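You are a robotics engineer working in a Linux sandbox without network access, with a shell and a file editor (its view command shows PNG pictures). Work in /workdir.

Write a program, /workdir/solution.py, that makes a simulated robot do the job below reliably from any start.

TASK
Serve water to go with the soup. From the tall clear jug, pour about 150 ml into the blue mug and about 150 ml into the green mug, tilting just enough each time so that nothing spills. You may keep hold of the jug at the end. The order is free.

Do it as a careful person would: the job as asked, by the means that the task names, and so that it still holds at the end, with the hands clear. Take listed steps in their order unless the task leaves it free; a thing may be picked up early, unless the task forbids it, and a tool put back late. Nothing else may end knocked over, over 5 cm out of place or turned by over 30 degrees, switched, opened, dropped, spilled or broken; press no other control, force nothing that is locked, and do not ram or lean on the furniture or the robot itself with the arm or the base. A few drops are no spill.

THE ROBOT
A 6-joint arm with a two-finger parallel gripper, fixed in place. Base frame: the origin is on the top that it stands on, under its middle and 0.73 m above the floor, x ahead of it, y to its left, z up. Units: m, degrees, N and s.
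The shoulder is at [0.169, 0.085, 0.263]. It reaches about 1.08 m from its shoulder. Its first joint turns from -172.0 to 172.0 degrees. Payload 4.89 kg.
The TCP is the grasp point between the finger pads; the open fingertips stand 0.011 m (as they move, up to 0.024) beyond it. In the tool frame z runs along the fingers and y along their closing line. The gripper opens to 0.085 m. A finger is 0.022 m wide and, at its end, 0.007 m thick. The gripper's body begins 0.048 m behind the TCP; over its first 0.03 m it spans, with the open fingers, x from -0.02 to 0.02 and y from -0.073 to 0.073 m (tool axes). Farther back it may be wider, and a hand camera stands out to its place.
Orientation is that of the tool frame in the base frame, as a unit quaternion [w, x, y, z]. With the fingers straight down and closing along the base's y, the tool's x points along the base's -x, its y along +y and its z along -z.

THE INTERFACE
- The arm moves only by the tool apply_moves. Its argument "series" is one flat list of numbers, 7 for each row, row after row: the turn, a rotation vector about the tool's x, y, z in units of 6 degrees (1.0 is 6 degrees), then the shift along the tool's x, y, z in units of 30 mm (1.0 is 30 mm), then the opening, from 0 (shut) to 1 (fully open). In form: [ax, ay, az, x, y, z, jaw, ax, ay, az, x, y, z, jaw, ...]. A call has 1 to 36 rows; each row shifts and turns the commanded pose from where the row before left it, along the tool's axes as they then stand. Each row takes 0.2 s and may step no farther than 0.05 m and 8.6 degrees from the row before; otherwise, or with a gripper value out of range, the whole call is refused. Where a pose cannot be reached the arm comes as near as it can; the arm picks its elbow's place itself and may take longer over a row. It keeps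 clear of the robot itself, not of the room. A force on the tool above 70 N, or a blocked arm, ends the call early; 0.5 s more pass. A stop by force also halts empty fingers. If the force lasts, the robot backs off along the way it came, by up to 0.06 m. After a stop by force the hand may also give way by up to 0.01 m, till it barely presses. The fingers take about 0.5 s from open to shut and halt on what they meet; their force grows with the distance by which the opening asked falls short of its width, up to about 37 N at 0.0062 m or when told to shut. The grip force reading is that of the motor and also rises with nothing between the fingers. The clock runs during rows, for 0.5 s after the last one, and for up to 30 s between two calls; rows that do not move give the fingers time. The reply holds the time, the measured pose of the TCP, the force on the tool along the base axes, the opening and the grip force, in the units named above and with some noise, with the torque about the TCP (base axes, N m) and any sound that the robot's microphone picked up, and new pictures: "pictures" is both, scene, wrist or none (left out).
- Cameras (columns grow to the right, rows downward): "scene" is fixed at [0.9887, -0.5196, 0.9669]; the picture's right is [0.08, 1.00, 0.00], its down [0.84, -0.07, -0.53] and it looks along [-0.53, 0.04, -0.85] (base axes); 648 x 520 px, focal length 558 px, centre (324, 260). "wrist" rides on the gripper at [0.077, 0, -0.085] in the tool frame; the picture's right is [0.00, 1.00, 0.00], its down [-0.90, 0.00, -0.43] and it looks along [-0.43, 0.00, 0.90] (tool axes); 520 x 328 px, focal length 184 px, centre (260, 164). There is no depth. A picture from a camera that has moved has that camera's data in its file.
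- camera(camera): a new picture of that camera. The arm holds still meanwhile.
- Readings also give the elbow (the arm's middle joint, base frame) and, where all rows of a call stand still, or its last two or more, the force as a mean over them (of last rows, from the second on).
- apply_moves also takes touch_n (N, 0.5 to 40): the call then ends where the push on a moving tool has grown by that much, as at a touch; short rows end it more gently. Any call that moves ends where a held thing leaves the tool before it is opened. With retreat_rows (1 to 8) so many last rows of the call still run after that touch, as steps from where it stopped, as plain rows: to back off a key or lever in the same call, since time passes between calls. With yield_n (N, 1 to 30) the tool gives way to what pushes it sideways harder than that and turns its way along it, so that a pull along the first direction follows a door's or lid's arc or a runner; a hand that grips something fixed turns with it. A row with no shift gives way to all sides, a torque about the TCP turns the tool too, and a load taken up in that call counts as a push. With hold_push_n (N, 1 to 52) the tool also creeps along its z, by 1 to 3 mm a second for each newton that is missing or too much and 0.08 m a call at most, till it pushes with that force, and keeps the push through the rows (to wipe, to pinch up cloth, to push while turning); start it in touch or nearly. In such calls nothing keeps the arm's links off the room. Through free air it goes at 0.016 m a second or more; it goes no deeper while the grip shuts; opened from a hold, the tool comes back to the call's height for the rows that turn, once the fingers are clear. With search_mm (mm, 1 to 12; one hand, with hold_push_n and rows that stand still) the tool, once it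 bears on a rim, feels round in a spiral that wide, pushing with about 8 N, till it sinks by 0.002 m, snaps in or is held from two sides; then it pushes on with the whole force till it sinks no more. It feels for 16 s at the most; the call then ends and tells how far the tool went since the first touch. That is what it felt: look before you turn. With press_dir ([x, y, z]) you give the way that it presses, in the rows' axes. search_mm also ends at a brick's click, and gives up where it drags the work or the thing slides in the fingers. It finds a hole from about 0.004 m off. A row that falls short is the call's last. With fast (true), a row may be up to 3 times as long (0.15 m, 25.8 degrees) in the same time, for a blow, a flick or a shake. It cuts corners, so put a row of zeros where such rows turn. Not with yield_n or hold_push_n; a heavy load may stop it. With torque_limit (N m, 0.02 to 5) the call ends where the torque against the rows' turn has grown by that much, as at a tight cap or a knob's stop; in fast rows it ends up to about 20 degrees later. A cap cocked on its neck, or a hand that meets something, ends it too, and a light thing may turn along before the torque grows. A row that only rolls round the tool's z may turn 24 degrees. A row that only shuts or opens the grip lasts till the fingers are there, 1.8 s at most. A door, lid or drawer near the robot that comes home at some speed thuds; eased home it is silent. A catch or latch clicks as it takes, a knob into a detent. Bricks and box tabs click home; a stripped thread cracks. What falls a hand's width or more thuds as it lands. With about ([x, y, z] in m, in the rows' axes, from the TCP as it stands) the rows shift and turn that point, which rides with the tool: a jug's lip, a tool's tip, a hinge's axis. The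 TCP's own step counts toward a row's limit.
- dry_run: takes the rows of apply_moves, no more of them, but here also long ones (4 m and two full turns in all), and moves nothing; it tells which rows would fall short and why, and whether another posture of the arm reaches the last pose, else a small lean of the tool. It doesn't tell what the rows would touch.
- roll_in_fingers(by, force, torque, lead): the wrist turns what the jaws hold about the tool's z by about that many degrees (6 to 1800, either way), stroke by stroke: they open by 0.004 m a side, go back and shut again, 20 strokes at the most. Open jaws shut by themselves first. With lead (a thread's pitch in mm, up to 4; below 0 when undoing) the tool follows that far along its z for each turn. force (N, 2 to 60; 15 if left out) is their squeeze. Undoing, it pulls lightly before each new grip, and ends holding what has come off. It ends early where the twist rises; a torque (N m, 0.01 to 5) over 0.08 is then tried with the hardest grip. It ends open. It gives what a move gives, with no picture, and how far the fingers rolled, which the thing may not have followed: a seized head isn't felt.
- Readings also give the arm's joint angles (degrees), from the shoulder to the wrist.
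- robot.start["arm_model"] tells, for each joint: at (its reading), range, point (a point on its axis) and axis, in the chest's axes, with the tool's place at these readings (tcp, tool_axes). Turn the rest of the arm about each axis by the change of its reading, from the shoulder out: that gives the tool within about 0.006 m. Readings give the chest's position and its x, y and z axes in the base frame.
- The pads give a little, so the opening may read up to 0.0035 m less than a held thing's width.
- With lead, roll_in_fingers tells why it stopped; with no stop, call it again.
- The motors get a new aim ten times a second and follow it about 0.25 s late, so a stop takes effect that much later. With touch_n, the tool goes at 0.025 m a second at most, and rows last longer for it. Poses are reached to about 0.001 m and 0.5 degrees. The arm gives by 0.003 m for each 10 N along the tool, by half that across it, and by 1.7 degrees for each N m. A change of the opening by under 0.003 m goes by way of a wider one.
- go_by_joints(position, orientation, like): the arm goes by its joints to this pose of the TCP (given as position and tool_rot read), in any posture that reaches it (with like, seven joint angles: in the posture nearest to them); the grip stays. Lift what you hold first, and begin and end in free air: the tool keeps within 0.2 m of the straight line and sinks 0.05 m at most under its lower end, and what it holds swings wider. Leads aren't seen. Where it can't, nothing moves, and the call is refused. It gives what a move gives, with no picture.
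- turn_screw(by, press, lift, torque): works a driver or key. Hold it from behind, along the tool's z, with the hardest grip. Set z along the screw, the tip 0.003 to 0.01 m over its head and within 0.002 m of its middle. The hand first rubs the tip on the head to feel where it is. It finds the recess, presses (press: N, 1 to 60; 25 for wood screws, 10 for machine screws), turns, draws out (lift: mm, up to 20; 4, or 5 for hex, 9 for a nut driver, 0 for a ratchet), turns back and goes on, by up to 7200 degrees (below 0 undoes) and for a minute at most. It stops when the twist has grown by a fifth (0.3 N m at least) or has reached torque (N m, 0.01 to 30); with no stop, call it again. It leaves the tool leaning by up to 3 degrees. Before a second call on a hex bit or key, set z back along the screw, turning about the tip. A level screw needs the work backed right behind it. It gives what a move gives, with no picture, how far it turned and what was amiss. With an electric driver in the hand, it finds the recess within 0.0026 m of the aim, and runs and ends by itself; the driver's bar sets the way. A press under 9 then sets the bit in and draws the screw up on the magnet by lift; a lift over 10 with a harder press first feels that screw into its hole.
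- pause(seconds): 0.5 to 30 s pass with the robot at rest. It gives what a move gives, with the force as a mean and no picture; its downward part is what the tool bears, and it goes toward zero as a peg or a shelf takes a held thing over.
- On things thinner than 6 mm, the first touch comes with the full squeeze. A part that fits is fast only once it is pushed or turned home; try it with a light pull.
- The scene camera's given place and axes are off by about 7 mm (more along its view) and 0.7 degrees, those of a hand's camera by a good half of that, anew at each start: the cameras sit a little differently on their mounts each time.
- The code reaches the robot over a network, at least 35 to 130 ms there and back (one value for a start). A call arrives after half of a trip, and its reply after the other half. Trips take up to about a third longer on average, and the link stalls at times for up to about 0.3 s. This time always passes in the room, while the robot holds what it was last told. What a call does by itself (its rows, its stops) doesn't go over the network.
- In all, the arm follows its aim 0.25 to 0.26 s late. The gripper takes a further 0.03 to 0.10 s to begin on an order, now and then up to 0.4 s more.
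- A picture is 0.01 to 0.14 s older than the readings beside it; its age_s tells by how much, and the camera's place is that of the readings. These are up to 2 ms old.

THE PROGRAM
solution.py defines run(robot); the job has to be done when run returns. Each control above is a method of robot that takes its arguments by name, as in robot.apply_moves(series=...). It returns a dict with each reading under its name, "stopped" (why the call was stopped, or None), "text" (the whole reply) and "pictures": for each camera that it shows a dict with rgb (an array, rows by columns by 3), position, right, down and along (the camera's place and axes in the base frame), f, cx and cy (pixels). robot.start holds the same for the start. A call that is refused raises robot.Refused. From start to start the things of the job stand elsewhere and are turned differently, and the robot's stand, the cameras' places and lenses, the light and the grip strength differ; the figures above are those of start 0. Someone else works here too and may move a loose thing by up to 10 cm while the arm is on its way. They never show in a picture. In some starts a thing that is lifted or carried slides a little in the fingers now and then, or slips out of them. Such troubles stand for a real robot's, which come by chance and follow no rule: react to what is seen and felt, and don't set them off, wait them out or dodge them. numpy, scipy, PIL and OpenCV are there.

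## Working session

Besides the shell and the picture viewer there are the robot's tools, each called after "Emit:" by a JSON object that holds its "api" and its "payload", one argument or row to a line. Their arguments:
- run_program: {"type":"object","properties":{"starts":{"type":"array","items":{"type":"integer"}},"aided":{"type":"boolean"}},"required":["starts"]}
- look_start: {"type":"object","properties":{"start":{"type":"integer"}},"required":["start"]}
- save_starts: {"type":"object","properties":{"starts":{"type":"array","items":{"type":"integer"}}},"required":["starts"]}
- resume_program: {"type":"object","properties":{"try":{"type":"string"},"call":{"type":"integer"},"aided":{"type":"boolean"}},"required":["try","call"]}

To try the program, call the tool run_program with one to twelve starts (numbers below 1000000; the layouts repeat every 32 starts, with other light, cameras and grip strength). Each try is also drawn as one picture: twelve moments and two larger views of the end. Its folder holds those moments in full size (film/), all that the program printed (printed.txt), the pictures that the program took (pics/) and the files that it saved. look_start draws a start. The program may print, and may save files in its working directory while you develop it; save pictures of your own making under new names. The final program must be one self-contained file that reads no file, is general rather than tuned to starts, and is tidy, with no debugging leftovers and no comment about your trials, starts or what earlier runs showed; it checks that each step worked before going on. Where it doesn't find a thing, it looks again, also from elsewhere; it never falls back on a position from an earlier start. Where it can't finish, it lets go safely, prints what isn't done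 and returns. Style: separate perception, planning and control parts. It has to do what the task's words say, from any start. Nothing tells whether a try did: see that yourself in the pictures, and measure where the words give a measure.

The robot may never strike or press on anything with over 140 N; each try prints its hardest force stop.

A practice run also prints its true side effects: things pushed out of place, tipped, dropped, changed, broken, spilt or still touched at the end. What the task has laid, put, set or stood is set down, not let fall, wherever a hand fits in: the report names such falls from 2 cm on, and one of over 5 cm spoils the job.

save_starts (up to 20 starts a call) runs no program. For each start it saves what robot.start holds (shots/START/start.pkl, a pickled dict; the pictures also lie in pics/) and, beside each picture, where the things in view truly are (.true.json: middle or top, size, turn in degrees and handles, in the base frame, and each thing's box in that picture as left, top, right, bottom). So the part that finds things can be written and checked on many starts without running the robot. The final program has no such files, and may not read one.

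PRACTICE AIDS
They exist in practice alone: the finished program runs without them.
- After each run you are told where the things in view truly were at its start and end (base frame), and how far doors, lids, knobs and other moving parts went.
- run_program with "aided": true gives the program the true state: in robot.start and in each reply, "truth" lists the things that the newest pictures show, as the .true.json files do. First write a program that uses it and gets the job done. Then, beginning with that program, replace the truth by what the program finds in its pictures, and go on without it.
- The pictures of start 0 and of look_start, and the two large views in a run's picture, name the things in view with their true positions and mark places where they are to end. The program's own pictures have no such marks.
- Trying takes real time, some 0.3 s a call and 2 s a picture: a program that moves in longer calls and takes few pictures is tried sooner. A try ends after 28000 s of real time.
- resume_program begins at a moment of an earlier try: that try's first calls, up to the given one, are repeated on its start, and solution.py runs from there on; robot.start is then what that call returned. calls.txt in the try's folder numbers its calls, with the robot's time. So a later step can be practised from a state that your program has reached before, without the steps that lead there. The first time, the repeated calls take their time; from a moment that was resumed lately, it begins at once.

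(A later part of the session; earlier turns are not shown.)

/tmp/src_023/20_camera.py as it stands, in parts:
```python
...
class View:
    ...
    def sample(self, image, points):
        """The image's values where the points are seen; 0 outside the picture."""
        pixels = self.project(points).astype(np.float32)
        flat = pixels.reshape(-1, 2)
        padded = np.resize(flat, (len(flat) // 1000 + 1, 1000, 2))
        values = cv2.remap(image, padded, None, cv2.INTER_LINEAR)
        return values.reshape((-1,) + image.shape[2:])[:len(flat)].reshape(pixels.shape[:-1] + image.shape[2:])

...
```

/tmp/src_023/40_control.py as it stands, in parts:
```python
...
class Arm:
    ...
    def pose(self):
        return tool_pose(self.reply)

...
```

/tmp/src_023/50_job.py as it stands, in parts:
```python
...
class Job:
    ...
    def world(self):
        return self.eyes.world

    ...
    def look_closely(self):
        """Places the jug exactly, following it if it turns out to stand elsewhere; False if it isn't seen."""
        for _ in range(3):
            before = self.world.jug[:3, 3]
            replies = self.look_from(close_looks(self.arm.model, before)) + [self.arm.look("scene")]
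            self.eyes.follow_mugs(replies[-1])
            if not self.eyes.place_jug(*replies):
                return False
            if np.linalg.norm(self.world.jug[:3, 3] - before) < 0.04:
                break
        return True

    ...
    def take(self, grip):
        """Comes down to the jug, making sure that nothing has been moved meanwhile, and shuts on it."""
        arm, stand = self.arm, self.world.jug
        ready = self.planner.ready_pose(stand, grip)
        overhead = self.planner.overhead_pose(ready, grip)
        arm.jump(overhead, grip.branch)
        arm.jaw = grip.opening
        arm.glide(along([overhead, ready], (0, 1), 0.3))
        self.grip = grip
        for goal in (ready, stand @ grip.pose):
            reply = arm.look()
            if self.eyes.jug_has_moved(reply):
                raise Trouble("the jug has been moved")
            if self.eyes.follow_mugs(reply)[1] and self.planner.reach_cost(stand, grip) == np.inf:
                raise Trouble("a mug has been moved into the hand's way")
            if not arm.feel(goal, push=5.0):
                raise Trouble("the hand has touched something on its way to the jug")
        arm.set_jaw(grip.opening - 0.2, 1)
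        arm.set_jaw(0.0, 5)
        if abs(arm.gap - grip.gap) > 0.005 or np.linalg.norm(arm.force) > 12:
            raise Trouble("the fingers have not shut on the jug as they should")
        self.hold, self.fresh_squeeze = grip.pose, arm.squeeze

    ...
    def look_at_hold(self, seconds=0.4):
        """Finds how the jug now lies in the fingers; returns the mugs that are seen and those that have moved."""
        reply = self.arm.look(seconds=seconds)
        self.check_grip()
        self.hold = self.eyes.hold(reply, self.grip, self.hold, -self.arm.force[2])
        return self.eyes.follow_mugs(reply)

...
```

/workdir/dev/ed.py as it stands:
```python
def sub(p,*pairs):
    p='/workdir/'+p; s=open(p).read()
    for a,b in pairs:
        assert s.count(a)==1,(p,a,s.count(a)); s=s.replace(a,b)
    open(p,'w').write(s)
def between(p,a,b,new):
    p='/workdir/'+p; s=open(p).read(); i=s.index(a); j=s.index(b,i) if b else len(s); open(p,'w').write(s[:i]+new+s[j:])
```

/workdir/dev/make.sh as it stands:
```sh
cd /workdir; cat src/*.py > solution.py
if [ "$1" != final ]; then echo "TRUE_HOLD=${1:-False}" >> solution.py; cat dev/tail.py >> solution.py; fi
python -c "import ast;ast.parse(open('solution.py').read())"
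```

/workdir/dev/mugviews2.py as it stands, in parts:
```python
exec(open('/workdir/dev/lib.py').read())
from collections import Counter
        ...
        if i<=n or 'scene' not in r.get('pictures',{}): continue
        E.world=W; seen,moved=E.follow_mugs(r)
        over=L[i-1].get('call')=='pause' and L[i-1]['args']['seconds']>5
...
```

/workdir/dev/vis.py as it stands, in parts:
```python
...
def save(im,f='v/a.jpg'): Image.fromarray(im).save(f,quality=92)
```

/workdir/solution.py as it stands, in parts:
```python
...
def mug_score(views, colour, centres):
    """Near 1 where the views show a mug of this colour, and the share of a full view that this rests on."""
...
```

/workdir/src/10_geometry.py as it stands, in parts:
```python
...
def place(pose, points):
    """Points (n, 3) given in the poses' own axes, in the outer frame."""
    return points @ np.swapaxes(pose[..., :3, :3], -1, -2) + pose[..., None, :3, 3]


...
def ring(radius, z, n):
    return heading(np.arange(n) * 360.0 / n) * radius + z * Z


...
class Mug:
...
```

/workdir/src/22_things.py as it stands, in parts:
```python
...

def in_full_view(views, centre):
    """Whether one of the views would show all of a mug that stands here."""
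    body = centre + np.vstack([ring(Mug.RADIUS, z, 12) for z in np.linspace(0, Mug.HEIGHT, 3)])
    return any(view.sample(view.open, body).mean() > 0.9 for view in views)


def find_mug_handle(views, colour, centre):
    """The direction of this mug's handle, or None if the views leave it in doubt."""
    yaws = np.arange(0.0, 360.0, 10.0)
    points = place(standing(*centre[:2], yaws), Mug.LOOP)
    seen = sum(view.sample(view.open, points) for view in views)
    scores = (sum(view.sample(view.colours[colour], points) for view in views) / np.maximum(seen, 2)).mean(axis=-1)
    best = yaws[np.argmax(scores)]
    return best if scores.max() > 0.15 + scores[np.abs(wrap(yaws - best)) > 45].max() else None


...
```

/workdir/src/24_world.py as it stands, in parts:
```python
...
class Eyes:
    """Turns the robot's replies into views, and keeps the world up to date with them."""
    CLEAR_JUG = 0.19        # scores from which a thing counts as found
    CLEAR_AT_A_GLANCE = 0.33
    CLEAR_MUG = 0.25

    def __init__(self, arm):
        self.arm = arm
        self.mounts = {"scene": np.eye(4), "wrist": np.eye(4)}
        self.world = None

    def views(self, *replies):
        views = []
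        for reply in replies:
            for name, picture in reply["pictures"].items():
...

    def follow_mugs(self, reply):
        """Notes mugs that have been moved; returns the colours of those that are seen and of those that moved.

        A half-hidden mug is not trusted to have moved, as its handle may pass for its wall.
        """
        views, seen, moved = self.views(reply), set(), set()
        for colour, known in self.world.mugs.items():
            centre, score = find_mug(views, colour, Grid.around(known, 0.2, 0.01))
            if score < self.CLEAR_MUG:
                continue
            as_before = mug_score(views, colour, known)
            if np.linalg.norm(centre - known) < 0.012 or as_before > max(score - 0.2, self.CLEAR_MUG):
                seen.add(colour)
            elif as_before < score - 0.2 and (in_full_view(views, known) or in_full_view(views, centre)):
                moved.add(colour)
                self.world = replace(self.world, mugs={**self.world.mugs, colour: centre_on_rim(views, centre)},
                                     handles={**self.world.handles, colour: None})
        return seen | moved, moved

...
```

```bash
cd /workdir; cat src/30_planning.py
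```

```text
# ======================================================================================================
# Planning
# ======================================================================================================

HOOK_POINT = np.array([0.105, 0.0, 0.140])      # where the strap is clamped, in the jug's frame
SHOVE_TILT = 8.0                                # the jug stands on the edge of its foot alone
LANDING_TILT = 34.0                             # it leaves and meets the table
CARRY_TILT = 44.0                               # it nearly balances in the hand
CARRY_HEIGHT = 0.125                            # of its lowest point
TRAVEL_Z = 0.38                                 # the empty hand is clear of everything


@dataclass(frozen=True, eq=False)
class Grip:
    """A way of holding the jug."""
    pose: np.ndarray        # the tool in the jug's frame
    branch: str
    opening: float          # of the fingers on their way in
    gap: float              # between the fingers once they are shut
    side: float = 0.0       # the direction from the jug's axis to the fingers, 0 at the handle


def hook(side):
    """One finger through the loop from this side, the hand level and its camera up: firm enough to pour with."""
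    return Grip(frame(HOOK_POINT, side * Y, Z) @ shift(-0.003 * Z), LEVEL, 0.45, 0.015)


def dipped_hook(side, dip, camera):
    """The same from above at a slant, with the camera up or down: it reaches far, and over other things."""
    pose = shift((0.1035, 0, 0.130)) @ turn(X, -side * dip) @ frame(0 * Z, side * Y, camera * Z)
    return Grip(pose @ shift(-0.003 * Z), HANGING, 0.42, 0.015)


def pinch(side, lean):
    """The top of the handle between the pads, with the camera to this side and the hand leaning over the jug."""
    pose = shift((0.072 + 0.0003 * max(lean, 0), 0, 0.183)) @ turn(Y, -lean) @ frame(0 * Z, -Z, side * X)
    return Grip(pose @ shift(0.006 * Z), HANGING, 0.6, 0.022)


def rim_pinch(side, lean):
    """The wall between the pads on this side of the rim, with the hand leaning along it and its camera up."""
    pose = turn(Z, side) @ shift((0.0465, 0, 0.199)) @ turn(X, lean) @ frame(0 * Z, -Z, np.sign(lean) * Y)
    return Grip(pose, HANGING, 0.42, 0.009, side)


POURING_GRIPS = [hook(side) for side in (-1, 1)]
TURNING_GRIPS = ([pinch(side, lean) for lean in (0, 12, -15, 22, -30, -45) for side in (-1, 1)]
                 + [dipped_hook(side, dip, camera) for dip, camera in ((40, 1), (42, -1), (30, 1)) for side in (-1, 1)])
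RIM_GRIPS = [rim_pinch(side, lean) for side in (-125, -90, -55, 55, 90, 125) for lean in (-30, 30, -45, 45)]


def tipped(stand, tilt, skid=0.0, side=0.0):
    """The jug that stood at this pose, tipped onto its front edge, or the edge across from this side of it.

    With skid 0 that edge stays where it is; with skid 1 it slides back so that the handle rises straight up.
    """
    tilt = np.asarray(tilt, float)
    rolled = shift(-Jug.FOOT * X) @ turn(Y, -tilt) @ shift(Jug.FOOT * X)
    back = skid * (HOOK_POINT[0] - place(rolled, HOOK_POINT[None])[..., 0, 0])
    return stand @ turn(Z, side) @ shift(back[..., None] * X) @ rolled @ turn(Z, -side)


def raised(stand, share, skid=0.0):
    """The jug on its way up from its front edge (share 0) to where it is carried (share 1)."""
    share = np.asarray(share, float)
    tilt = np.interp(share, (0, 0.6), (LANDING_TILT, CARRY_TILT))
    handle = place(tipped(np.eye(4), LANDING_TILT, skid), HOOK_POINT[None])[0]
    rise = place(tipped(np.eye(4), tilt), HOOK_POINT[None])[..., 0, 2] + share * CARRY_HEIGHT
    return stand @ shift(handle[0] * X + rise[..., None] * Z) @ turn(Y, -tilt) @ shift(-HOOK_POINT)


def shoved(stand, swing, pull, side):
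    """The jug, held on this side, after it has been swung round the edge across from there and drawn to the hand."""
    motion = shift(-Jug.FOOT * X) @ turn(Z, swing) @ shift((Jug.FOOT + np.asarray(pull))[..., None] * X)
    return stand @ turn(Z, side) @ motion @ turn(Z, -side)


def pouring(mug, yaw, tilt):
    """The jug with its lip over the mug; the lip comes down as the jug is tilted."""
    tilt = np.asarray(tilt, float)
    drop = Jug.depth(tilt) + place(turn(Y, -tilt), Jug.LIP[None])[..., 0, 2]
    height = np.maximum(drop + np.interp(tilt, (CARRY_TILT, 64), (CARRY_HEIGHT, 0.068)), Mug.HEIGHT + 0.03)
    return shift(mug) @ turn(Z, yaw) @ shift(0.008 * X + height[..., None] * Z) @ turn(Y, -tilt) @ shift(-Jug.LIP)


def swept(a, b, swing, pivot):
    """Poses from a to b that swing about the vertical while their point pivot goes straight."""
    start, end = place(a, pivot[None])[0], place(b, pivot[None])[0]
    rest = rotation_between(turn(Z, swing) @ a, b)
    t = np.linspace(0, 1, int(max(np.linalg.norm(end - start) / 0.03, abs(swing) / 6)) + 3)
    poses = shift(start + t[:, None] * (end - start))
    poses[:, :3, :3] = ((turn(Z, t * swing) @ a)[:, :3, :3]
                        @ Rotation.from_rotvec(t[:, None] * rest, degrees=True).as_matrix())
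    return poses @ shift(-pivot)


def levelled(jugs, hold, point):
    """The tool's poses for these poses of the jug, which is leaned about this point of it until the hand is level."""
    tools, pivots = jugs @ hold, place(jugs, point[None])[..., 0, :]
    fingers = tools[..., :3, 2]
    about = shift(pivots) @ turn(Z, bearing(fingers))
    return about @ turn(Y, np.degrees(np.arcsin(fingers[..., 2]))) @ np.linalg.inv(about) @ tools


def pouring_tools(mug, yaw, tilt, hold):
    """The level hand's poses that give the jug these tilts over the mug, however it leans in the fingers."""
    def tools(aimed):
        return levelled(pouring(mug, yaw, aimed), hold, Jug.LIP)

    return tools(2 * tilt - tilt_of(tools(tilt) @ np.linalg.inv(hold)))


def prying_torque(hold, volume):
    """The torque (N m) on the fingers when the jug has been poured down to this volume."""
    tilt, weight = Jug.spilling_tilt(volume), Jug.EMPTY_WEIGHT + volume * NEWTONS_PER_ML
    return weight * abs(turn(Y, -tilt)[0, :3] @ (Jug.centre_of_weight(tilt, weight) - hold[:3, 3]))


def survey_poses(arm, direction):
    """Poses from which the hand's camera looks down on a strip of the table that runs out from the robot."""
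    out, left = heading(direction), heading(direction + 90)
    stops = ((0.42, 0.10, 0), (0.62, 0.10, 0), (0.82, 0.08, 15), (0.82, -0.08, 15), (0.62, -0.10, 0), (0.42, -0.10, 0))
    poses = [frame(arm.shoulder * (X + Y) + far * out + aside * left + TRAVEL_Z * Z,
                   np.tan(np.radians(lean)) * out - Z, np.sign(aside) * left) for far, aside, lean in stops]
    return [pose for pose in poses if pose[0, 3] > arm.MAST[0] + 0.16]


def close_looks(arm, centre):
    """Two poses from which the hand's camera looks down at the rim of a jug that stands here."""
    direction = bearing(centre - arm.shoulder)
    poses = []
    for side in (-1, 1):
        leaning = [frame(centre + Jug.HEIGHT * Z, np.tan(np.radians(lean)) * heading(direction) - Z,
                         side * heading(direction + 90)) @ shift((-0.045, 0, -0.13)) for lean in range(0, 50, 5)]
        poses += [pose for pose in leaning if arm.joints(pose, HANGING)[2] > 25][:1]
    return poses


def cylinder_distance(points, x, y, radius, height):
    out, over = np.hypot(points[..., 0] - x, points[..., 1] - y) - radius, points[..., 2] - height
    return np.hypot(np.maximum(out, 0), np.maximum(over, 0)) + np.minimum(np.maximum(out, over), 0)


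def distance_between(a, b):
    """The least distance between two sets of spheres."""
    apart = np.linalg.norm(a[..., :, None, :3] - b[..., None, :, :3], axis=-1)
    return (apart - a[..., :, None, 3] - b[..., None, :, 3]).min(axis=(-1, -2))


def cheapest(costs, count=None):
    """The indices of the lowest finite costs, the lowest first."""
    costs = np.asarray(costs, float)
    order = np.argsort(costs)[:count]
    return order[costs[order] < np.inf]


class Room:
    """What stands where, as distances that spheres (x, y, z, radius) keep from it."""

    def __init__(self, world, arm):
        grid = self.grid = world.grid
        self.cylinders = [(*centre[:2], Tumbler.RADIUS + 0.003, Tumbler.HEIGHT) for centre in world.tumblers]
        for colour, centre in world.mugs.items():
            yaw = world.handles.get(colour)
            handle = (centre, Mug.REACH) if yaw is None else (centre + (Mug.REACH - 0.024) * heading(yaw), 0.026)
            self.cylinders += [(*centre[:2], Mug.RADIUS + 0.002, Mug.HEIGHT), (*handle[0][:2], handle[1], 0.087)]
        self.cylinders.append((*arm.MAST, 2.0))
        levels = np.arange(32) * grid.cell
        solid = ndimage.grey_dilation(world.clutter, size=3)[..., None] > levels + 0.005
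        self.field = ndimage.distance_transform_edt(~solid, sampling=grid.cell) if solid.any() else solid + 1.0
        self.plate = arm.PLATE
        self.inland = ndimage.distance_transform_edt(world.table, sampling=grid.cell)

    def distance(self, spheres):
        """The least distance from the things on the table and the robot's stand, for each set of spheres."""
        points, radii = spheres[..., :3], spheres[..., 3]
        cells = np.concatenate([self.grid.index(points), points[None, ..., 2] / self.grid.cell])
        least = ndimage.map_coordinates(self.field, cells, order=1, mode="nearest") - self.grid.cell / 2
        for cylinder in self.cylinders:
            least = np.minimum(least, cylinder_distance(points, *cylinder))
        outside = np.maximum(self.plate[0] - points, points - self.plate[1])
        least = np.minimum(least, np.linalg.norm(np.maximum(outside, 0), axis=-1))
        return (least - radii).min(axis=-1)

    def from_edge(self, poses):
        """How far the poses' origins lie inside the table's edge."""
        return ndimage.map_coordinates(self.inland, self.grid.index(poses[..., :3, 3]), order=1)


@dataclass(frozen=True, eq=False)
class Lift:
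    """The jug is taken up for pouring."""
    grip: Grip
    skid: float


@dataclass(frozen=True, eq=False)
class Shove:
    """The jug is tipped onto the edge of its foot, swung round that edge or drawn back on it, and left standing."""
    grip: Grip
    swing: float
    pull: float


class Planner:
    """Chooses grips, places and headings by a cost that is 0 with room to spare and infinite without room."""
    MARGIN = 0.008
    APPROACH = 0.05
    SKIDS = (0.5, 1.0, 0.0)
    HULL = Jug.hull()

    def __init__(self, arm, world):
        self.arm, self.world, self.room = arm, world, Room(world, arm)
        self.column = chain(arm.shoulder - 0.13 * Z, arm.shoulder, 0.075, 3)
        self._headings = {}

    # ---- costs of paths (..., poses, 4, 4) ----

    def joint_slack(self, q, branch):
        """Degrees that are left to the joints' limits and to the postures in which the arm loses a freedom."""
        to_limits = np.minimum(q - self.arm.limits[:, 0], self.arm.limits[:, 1] - q).min(axis=-1) - 3.0
        if branch == LEVEL:
            bent_wrist = np.minimum(160.0 - np.abs(q[..., 4]), 28.0 - np.abs(q[..., 1] + q[..., 2] - q[..., 3] - 90.0))
        else:
            bent_wrist = 72.0 - np.abs(q[..., 4] - 90.0)
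        return np.nan_to_num(np.min([to_limits, q[..., 2] - 12.0, bent_wrist], axis=0), nan=-1.0)

    def wrist_is_bent(self, tools):
        """Whether the level hand can lean a little here without the wrist's joints swinging far."""
        return np.abs(self.arm.joints(tools, LEVEL)[..., 4]) > 15

    def clearance(self, q, held=None, stand=None):
        """The room that is left round the arm and the held jug, or with the jug standing at stand."""
        upper, fore, wrist, hand = self.arm.spheres(q)
        limbs = np.concatenate([fore, wrist, hand], axis=-2)
        body = np.concatenate([upper, np.broadcast_to(self.column, upper.shape[:-2] + self.column.shape)], axis=-2)
        rooms = [self.room.distance(limbs), (limbs[..., 2] - limbs[..., 3]).min(axis=-1),
                 distance_between(hand, body), distance_between(wrist, self.column),
                 distance_between(hand[..., 3:, :], fore)]
        if held is not None:
            jug = carry_spheres(held, self.HULL)
            rooms += [self.room.distance(jug), distance_between(jug[..., ::3, :], np.concatenate([body, fore], -2))]
        if stand is not None:
            local = carry_spheres(np.linalg.inv(stand), limbs)
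            body = (cylinder_distance(local, 0, 0, 0.055, Jug.HEIGHT) - local[..., 3]).min(axis=-1)
            rooms.append(2.5 * np.minimum(body, distance_between(local, self.HULL[-5:])))  # its place is well known
        return np.min(rooms, axis=0)

    def cost(self, tools, branch, held=None, stand=None):
        q = self.arm.joints(tools, branch)
        slack = self.joint_slack(q, branch).min(axis=-1)
        usable = (slack > 0) & ~(np.abs(np.diff(q, axis=-2)) > 150).any(axis=(-1, -2))
        room = np.zeros(slack.shape)
        if usable.any():
            extras = [None if x is None else np.broadcast_to(x, tools.shape)[usable] for x in (held, stand)]
            room[usable] = self.clearance(q[usable], *extras).min(axis=-1) - self.MARGIN
        tight = np.maximum(1 - room / 0.025, 0) ** 2 + 0.6 * np.maximum(1 - slack / 18, 0) ** 2
        return np.where(room > 0, tight, np.inf)

    def carry_cost(self, jugs, grip):
        return self.cost(jugs @ grip.pose, grip.branch, held=jugs)

    # ---- reaching the jug, lifting it and setting it down ----

    def ready_pose(self, stand, grip):
        """Where the open hand waits before it goes in to grip."""
        return stand @ grip.pose @ shift(-self.APPROACH * Z)

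    def overhead_pose(self, ready, grip):
        """Where the hand is clear of everything, above the ready pose and well within reach."""
        inward = unit((self.arm.shoulder - ready[..., :3, 3]) * (X + Y))
        wrist = ready[..., :3, 3] - self.arm.hand * ready[..., :3, 2] - self.arm.shoulder
        rise = (TRAVEL_Z - ready[..., 2:3, 3]) * Z
        stretch = np.linalg.norm(wrist + rise, axis=-1, keepdims=True) - (0.77 if grip.branch == LEVEL else 0.87)
        return shift(rise + 1.2 * np.maximum(stretch, 0) * inward) @ ready

    def reach_cost(self, stands, grip):
        """For jugs standing at these poses: the cost of coming down to this grip, or of leaving it."""
        ready = self.ready_pose(stands, grip)
        overhead = self.overhead_pose(ready, grip)
        coming = np.stack([overhead + (ready - overhead) * t for t in (0, 0.5, 0.75)], axis=-3)
        entering = np.stack([overhead, ready, stands @ grip.pose], axis=-3)
        return np.maximum(self.cost(coming, grip.branch, stand=stands[..., None, :, :]),
                          self.cost(entering, grip.branch))

    def lift_cost(self, stands, grip, skid):
        stands = stands[..., None, :, :]
        jugs = np.concatenate([tipped(stands, np.array([0.25, 0.6]) * LANDING_TILT, skid),
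                               raised(stands, np.array([0, 0.25, 0.5, 1]), skid)], axis=-3)
        return self.carry_cost(jugs, grip)

    def transfers(self, a, b):
        """Ways of the level hand from pose a to pose b."""
        q = self.arm.joints(np.array([a, b]), LEVEL)
        swing = np.diff(q[:, 0] + q[:, 4])[0]
        return [] if np.isnan(swing) else [swept(a, b, swing, -back * Z) for back in (0.0, 0.12, self.arm.hand)]

    def transfer(self, a, b, hold):
        """The hand's best way from a to b with the jug held (hold: the tool in its frame), and that way's cost."""
        ways = self.transfers(a, b)
        costs = [0.05 * k + self.cost(way, LEVEL, held=way @ np.linalg.inv(hold)) for k, way in enumerate(ways)]
        for k in cheapest(costs, 1):
            crossing = np.abs(self.arm.joints(ways[k], LEVEL)[:, 4]).min() < 8
            return ways[k], costs[k] + 0.4 * crossing + len(ways[k]) / 60
        return None, np.inf

    def set_down(self, tool, grip, hold):
        """A place for the jug, which the hand at this pose carries, best one where it can be taken again; or None."""
        jug, slipped = tool @ np.linalg.inv(hold), replace(grip, pose=hold)
        leaving = replace(grip, pose=hold @ shift((grip.pose - hold)[:3, 3] @ hold[:3, 2] * Z))
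        spots = shift(self.world.grid.points[::3, ::3].reshape(-1, 3))
        spots = spots[self.room.from_edge(spots) > 0.11]
        spots = spots[self.room.distance(carry_spheres(spots, chain(0.01 * Z, 0.09 * Z, 0.06, 3))) > 0.03]
        stands = (spots[:, None] @ turn(Z, np.arange(0.0, 360.0, 15.0))).reshape(-1, 4, 4)
        effort = (np.linalg.norm((stands[:, :3, 3] - jug[:3, 3])[:, :2], axis=1) / 0.8
                  + np.abs(wrap(bearing(stands[:, :3, 1]) - bearing(jug[:3, 1]))) / 250)
        options = []
        for chunk in np.array_split(np.argsort(effort), len(effort) // 400 + 1):
            if options and effort[chunk[0]] > min(total for total, _ in options):
                break
            costs = 2 * self.lift_cost(stands[chunk], slipped, 0.0)
            for hand, most in ((leaving, np.inf), (grip, 4.0)):
                costs[costs < np.inf] += np.minimum(self.reach_cost(stands[chunk[costs < np.inf]], hand), most)
            costs += np.where(self.wrist_is_bent(stands[chunk] @ hold), 0, np.inf)
            for k in cheapest(costs + effort[chunk], 3):
                way_cost = self.transfer(tool, levelled(raised(stands[chunk[k]], 1.0), hold, HOOK_POINT), hold)[1]
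                options.append((costs[k] + effort[chunk[k]] + way_cost / 2, stands[chunk[k]]))
        return next((options[k][1] for k in cheapest([total for total, _ in options], 1)), None)

    # ---- pouring ----

    def headings(self, colour, hold):
        """The jug's headings from which this mug can be served, and their costs."""
        key = colour, hold.tobytes()
        if key not in self._headings:
            mug, yaws = self.world.mugs[colour], np.arange(0.0, 360.0, 10.0)
            tools = pouring_tools(mug, yaws[:, None], np.array([CARRY_TILT, 54, 64, 72, 82, 92]), hold)
            costs = self.cost(tools, LEVEL, held=tools @ np.linalg.inv(hold))
            usable = (costs < np.inf) & self.wrist_is_bent(tools[:, 2])
            arm = np.concatenate(self.arm.spheres(self.arm.joints(tools[usable][:, (0, 3)], LEVEL)), axis=-2)
            hidden = distance_between(arm, chain(mug + 0.05 * Z, self.world.lookout, 0.03, 30)) < 0
            self._headings[key] = yaws[usable], 2 * costs[usable] + hidden @ (0.6, 0.3)
        return self._headings[key]

    def heading_for(self, colour, tool, hold):
        """The heading for pouring into this mug, with the hand now at this pose, and its cost."""
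        yaws, costs = self.headings(colour, hold)
        now = bearing((tool @ np.linalg.inv(hold))[:3, 1]) - 90
        best = None, np.inf
        for k in cheapest(costs + np.abs(wrap(yaws - now)) / 200, 10):
            if costs[k] < best[1]:
                over = pouring_tools(self.world.mugs[colour], yaws[k], CARRY_TILT, hold)
                best = min(best, (yaws[k], costs[k] + self.transfer(tool, over, hold)[1]), key=lambda rated: rated[1])
        return best

    def first_mug(self, colours, tool, hold):
        return min(colours, key=lambda colour: self.heading_for(colour, tool, hold)[1])

    def serving_cost(self, grip, colours):
        """What the harder of these mugs costs with this grip."""
        return max(self.headings(colour, grip.pose)[1].min(initial=np.inf) for colour in colours)

    def stand_offs(self, tool, hold):
        """Poses beside this pouring pose from which a camera may see the mug."""
        back = -tool[:3, 2]
        ahead = np.cross(back, Z) * np.sign(np.cross(back, Z) @ tool[:3, 0])
        steps = ((0.13, 0.06), (0.13, 0.0), (0.08, 0.12), (0.2, 0.0), (0.1, -0.12), (0.0, -0.18), (-0.15, 0.0))
        poses = [shift(a * back + b * ahead) @ tool for a, b in steps]
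        return [pose for pose in poses if self.transfer(tool, pose, hold)[0] is not None]

    # ---- what to do with the standing jug ----

    def lifts(self, stands, colours):
        """For each standing pose: the cost of the best lift, and that lift."""
        lifts = [Lift(grip, skid) for grip in POURING_GRIPS for skid in self.SKIDS]
        reach = {grip: self.reach_cost(stands, grip) for grip in POURING_GRIPS}
        costs = np.full((len(lifts), len(stands)), np.inf)
        for k, lift in enumerate(lifts):
            ok = reach[lift.grip] < np.inf
            worst = np.maximum(reach[lift.grip][ok], self.lift_cost(stands[ok], lift.grip, lift.skid))
            costs[k, ok] = 2 * worst + 0.1 * self.SKIDS.index(lift.skid) + 0.6 * self.serving_cost(lift.grip, colours)
        return costs.min(axis=0), [lifts[k] for k in costs.argmin(axis=0)]

    def shoves(self, stand, grips):
        """The shoves that the jug at this pose can be given, each with the best of these grips: (cost, shove)."""
        legs = [np.linspace((0, 0), end, n) for end, n in (((200, 0), 21), ((-200, 0), 21), ((0, 0.16), 9))]
        safe_from_edge = min(0.085, self.room.from_edge(stand[None])[0] - 0.003)
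        found = []
        for rank, grip in enumerate(grips):
            first = self.reach_cost(stand, grip)
            for leg in legs if first < np.inf else []:
                goals = shoved(stand, *leg.T, grip.side)
                jugs = tipped(goals[:, None], np.array([0, SHOVE_TILT]), side=grip.side)
                roll = self.arm.joints(jugs[:, 1] @ grip.pose, grip.branch)[:, 5]
                barred = (np.abs(np.diff(roll, prepend=roll[0])) > 150) | (self.room.from_edge(goals) < safe_from_edge)
                costs = np.maximum.accumulate(np.where(barred, np.inf, np.maximum(first, self.carry_cost(jugs, grip))))
                ok = costs < np.inf
                costs[ok] = np.maximum(costs[ok], self.reach_cost(goals[ok], grip))
                costs += 0.6 + 0.015 * rank + np.abs(leg) @ (1 / 400, 3.0)
                found += [(costs[k], Shove(grip, *leg[k])) for k in cheapest(costs) if k]
        dearest_first = sorted(found, key=lambda rated: -rated[0])
        return list({(shove.grip.side, shove.swing, shove.pull): (cost, shove)
                     for cost, shove in dearest_first}.values())

    def search(self, colours, grips):
        """A Lift, or the first of the Shoves with these grips that lead to one, or None."""
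        (least,), (step,) = self.lifts(self.world.jug[None], colours)
        fringe, tried = [(0.0, self.world.jug, None)], []
        while fringe and len(tried) < (6 if least < np.inf else 60):
            spent, stand, first = fringe.pop(int(np.argmin([node[0] for node in fringe])))
            outline = place(stand, np.array([-Jug.FOOT * X, 0.03 * X]))
            if spent + 0.6 >= least or any(np.abs(outline - other).max() < 0.03 for other in tried):
                continue
            tried.append(outline)
            nodes = [(spent + cost, shoved(stand, shove.swing, shove.pull, shove.grip.side), first or shove)
                     for cost, shove in self.shoves(stand, grips)]
            rests = self.lifts(np.reshape([node[1] for node in nodes], (-1, 4, 4)), colours)[0]
            for (cost, _, shove), rest in zip(nodes, rests):
                if cost + rest < least:
                    least, step = cost + rest, shove
            fringe += nodes
        return step if least < np.inf else None

    def next_step(self, colours):
        """What to do next with the standing jug, or None.

        Its rim is touched only where the handle won't do, and it is taken for one mug only where no grip serves both.
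        """
        for mugs in itertools.chain(*(itertools.combinations(colours, n) for n in range(len(colours), 0, -1))):
            if any(self.serving_cost(grip, mugs) < np.inf for grip in POURING_GRIPS):
                step = self.search(mugs, TURNING_GRIPS) or self.search(mugs, TURNING_GRIPS + RIM_GRIPS)
                if step:
                    return step
        return None
```

```bash
cd /workdir; export OMP_NUM_THREADS=1; cat > /tmp/e3.py <<'E'
import sys; sys.path.insert(0,'/workdir/dev')
from ed import sub,between
between('src/22_things.py','def in_full_view','def find_mug_handle','''def in_full_view(views, centre, jug):
    """Whether one of the views would show all of a mug that stands here, and not through the jug at this pose."""
    body = centre + np.vstack([ring(Mug.RADIUS, z, 12) for z in np.linspace(0, Mug.HEIGHT, 3)])
    axis = place(jug, np.linspace(0.03 * Z, 0.18 * Z, 6))
    for view in views:
        sights = np.linspace(body, view.eye, 60)[..., None, :]
        unveiled = np.linalg.norm(sights - axis, axis=-1).min(axis=(0, 2)) > 0.06
        if np.mean(view.sample(view.open, body) * unveiled) > 0.9:
            return True
    return False


''')
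sub('src/24_world.py',('def follow_mugs(self, reply):','def follow_mugs(self, reply, jug):'),
('''            elif as_before < score - 0.2 and (in_full_view(views, known) or in_full_view(views, centre)):
''','''            elif score > max(as_before + 0.2, self.CLEAR_MOVE) and any(in_full_view(views, at, jug)
                                                                       for at in (known, centre)):
'''),('    CLEAR_MUG = 0.25\n','    CLEAR_MUG = 0.25\n    CLEAR_MOVE = 0.33\n'))
sub('src/50_job.py',('self.eyes.follow_mugs(replies[-1])','self.eyes.follow_mugs(replies[-1], self.world.jug)'),
('self.eyes.follow_mugs(reply)[1]','self.eyes.follow_mugs(reply, stand)[1]'),
('return self.eyes.follow_mugs(reply)','return self.eyes.follow_mugs(reply, self.held_jug)'))
E
python /tmp/e3.py
sed -i 's/E.follow_mugs(r)/E.follow_mugs(r,W.jug if r["hold"] is None else tool_pose(r)@np.linalg.inv(r["hold"]))/' dev/mugviews2.py
python dev/mugviews2.py 0 > /tmp/a0 & python dev/mugviews2.py 1 > /tmp/a1; wait; cat /tmp/a0 /tmp/a1
```

```text
('shifted', 'moved') 167
('shifted', 'unseen') 41
('still', 'other', 'seen') 694
('still', 'other', 'unseen') 134
('still', 'over', 'seen') 91
('still', 'over', 'unseen') 13
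[ 1.   2.9  7.4 11. ]
('shifted', 'moved') 180
('shifted', 'unseen') 32
('still', 'other', 'seen') 677
('still', 'other', 'unseen') 133
('still', 'over', 'seen') 98
('still', 'over', 'unseen') 8
[ 1.3  8.1 11.3 15.6]
```

```bash
cd /workdir; export OMP_NUM_THREADS=1; cat > dev/ends.py <<'E'
import sys,glob
from PIL import Image, ImageDraw
runs=sorted(glob.glob(f'/workdir/runs/{sys.argv[1]}_start*'))
W,H=500,400
sheet=Image.new('RGB',(W*4,H*((len(runs)+3)//4)))
for i,r in enumerate(runs):
    im=Image.open(r+'/film.png').convert('RGB').crop((70,600,570,1000))
    ImageDraw.Draw(im).text((4,4),r.split('/')[-1],fill=(0,255,255))
    sheet.paste(im,(i%4*W,i//4*H))
sheet.save('/workdir/v/ends.png')
E
python dev/ends.py 023; bash dev/make.sh final; awk 'length>120' solution.py | wc -l; python -m pyflakes solution.py 2>&1 | head; md5sum solution.py; sed -n '/def follow_mugs/,/def hold/p' solution.py; sed -n 1,40p solution.py
```

```text
0
python3.13: No module named pyflakes
c3b9c8c7851b3bf2fc479dea2b7a4ed4  solution.py
    def follow_mugs(self, reply, jug):
        """Notes mugs that have been moved; returns the colours of those that are seen and of those that moved.

        A half-hidden mug is not trusted to have moved, as its handle may pass for its wall.
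        """
        views, seen, moved = self.views(reply), set(), set()
        for colour, known in self.world.mugs.items():
            centre, score = find_mug(views, colour, Grid.around(known, 0.2, 0.01))
            if score < self.CLEAR_MUG:
                continue
            as_before = mug_score(views, colour, known)
            if np.linalg.norm(centre - known) < 0.012 or as_before > max(score - 0.2, self.CLEAR_MUG):
                seen.add(colour)
            elif score > max(as_before + 0.2, self.CLEAR_MOVE) and any(in_full_view(views, at, jug)
                                                                       for at in (known, centre)):
                moved.add(colour)
                self.world = replace(self.world, mugs={**self.world.mugs, colour: centre_on_rim(views, centre)},
                                     handles={**self.world.handles, colour: None})
        return seen | moved, moved

    def hold(self, reply, grip, last, weight):
"""Pour about 150 ml of water from the jug into the blue mug and into the green mug.

The filled jug is too heavy to be pinched across its handle: it would swing round between the pads.
So the hand comes from the side and clamps the handle with one finger through its loop, and the jug
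is carried tilted, where it nearly balances in that grip.  A jug whose handle can't be reached that
way is first turned on the table.  The amount poured is weighed at the wrist.

Parts: geometry and models, perception, planning, control, and the job itself.
Lengths are in metres, angles in degrees and volumes in millilitres unless a name says otherwise.
"""
import itertools
from dataclasses import dataclass, replace
from functools import cached_property

import cv2
import numpy as np
from scipy import ndimage
from scipy.interpolate import CubicSpline
from scipy.optimize import least_squares, minimize
from scipy.spatial.transform import Rotation, Slerp

# ======================================================================================================
# Geometry and models
# ======================================================================================================

X, Y, Z = np.eye(3)
COLOURS = ("blue", "green")
PORTION = 150.0
NEWTONS_PER_ML = 0.00981


def unit(v):
    return v / np.linalg.norm(v, axis=-1, keepdims=True)


def wrap(degrees):
    return (degrees + 180.0) % 360.0 - 180.0


def heading(degrees):
```

View /workdir/v/ends.png

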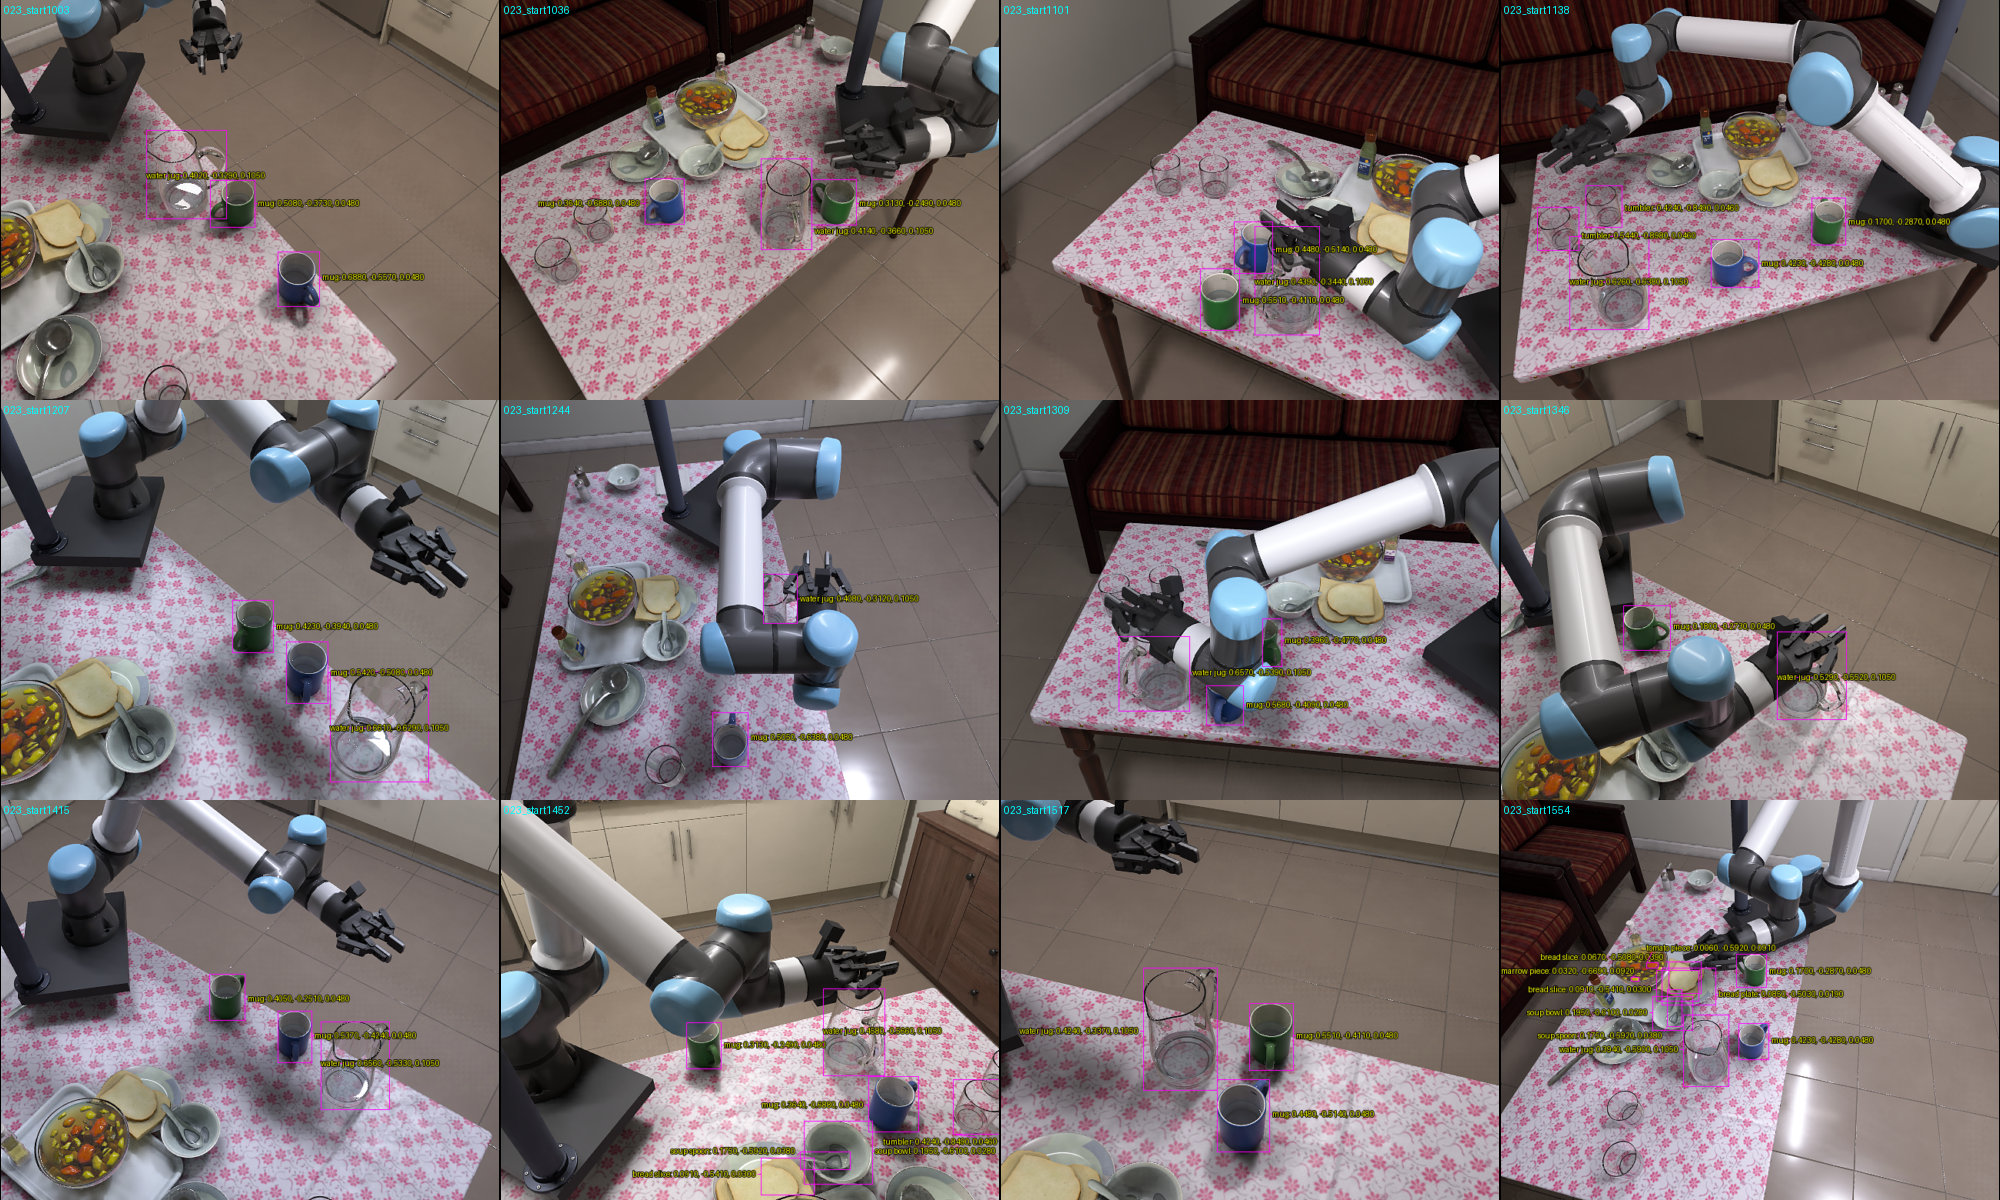

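```bash
cd /workdir; cat > /tmp/e4.py <<'E'
import sys; sys.path.insert(0,'/workdir/dev')
from ed import sub
sub('src/24_world.py',('''            elif score > max(as_before + 0.2, self.CLEAR_MOVE) and any(in_full_view(views, at, jug)
                                                                       for at in (known, centre)):
''','''            elif in_view and score > max(as_before + 0.2, self.CLEAR_MOVE):
'''),('''            as_before = mug_score(views, colour, known)
''','''            as_before = mug_score(views, colour, known)
            in_view = in_full_view(views, known, jug) or in_full_view(views, centre, jug)
'''))
E
python /tmp/e4.py; bash dev/make.sh final; python -c "import solution"; rm -rf __pycache__; grep -c "open(" solution.py; cp solution.py /tmp/final_v2.py; md5sum solution.py
```

```text
0
d60793341b8ff2844100dc73061f22aa  solution.py
```

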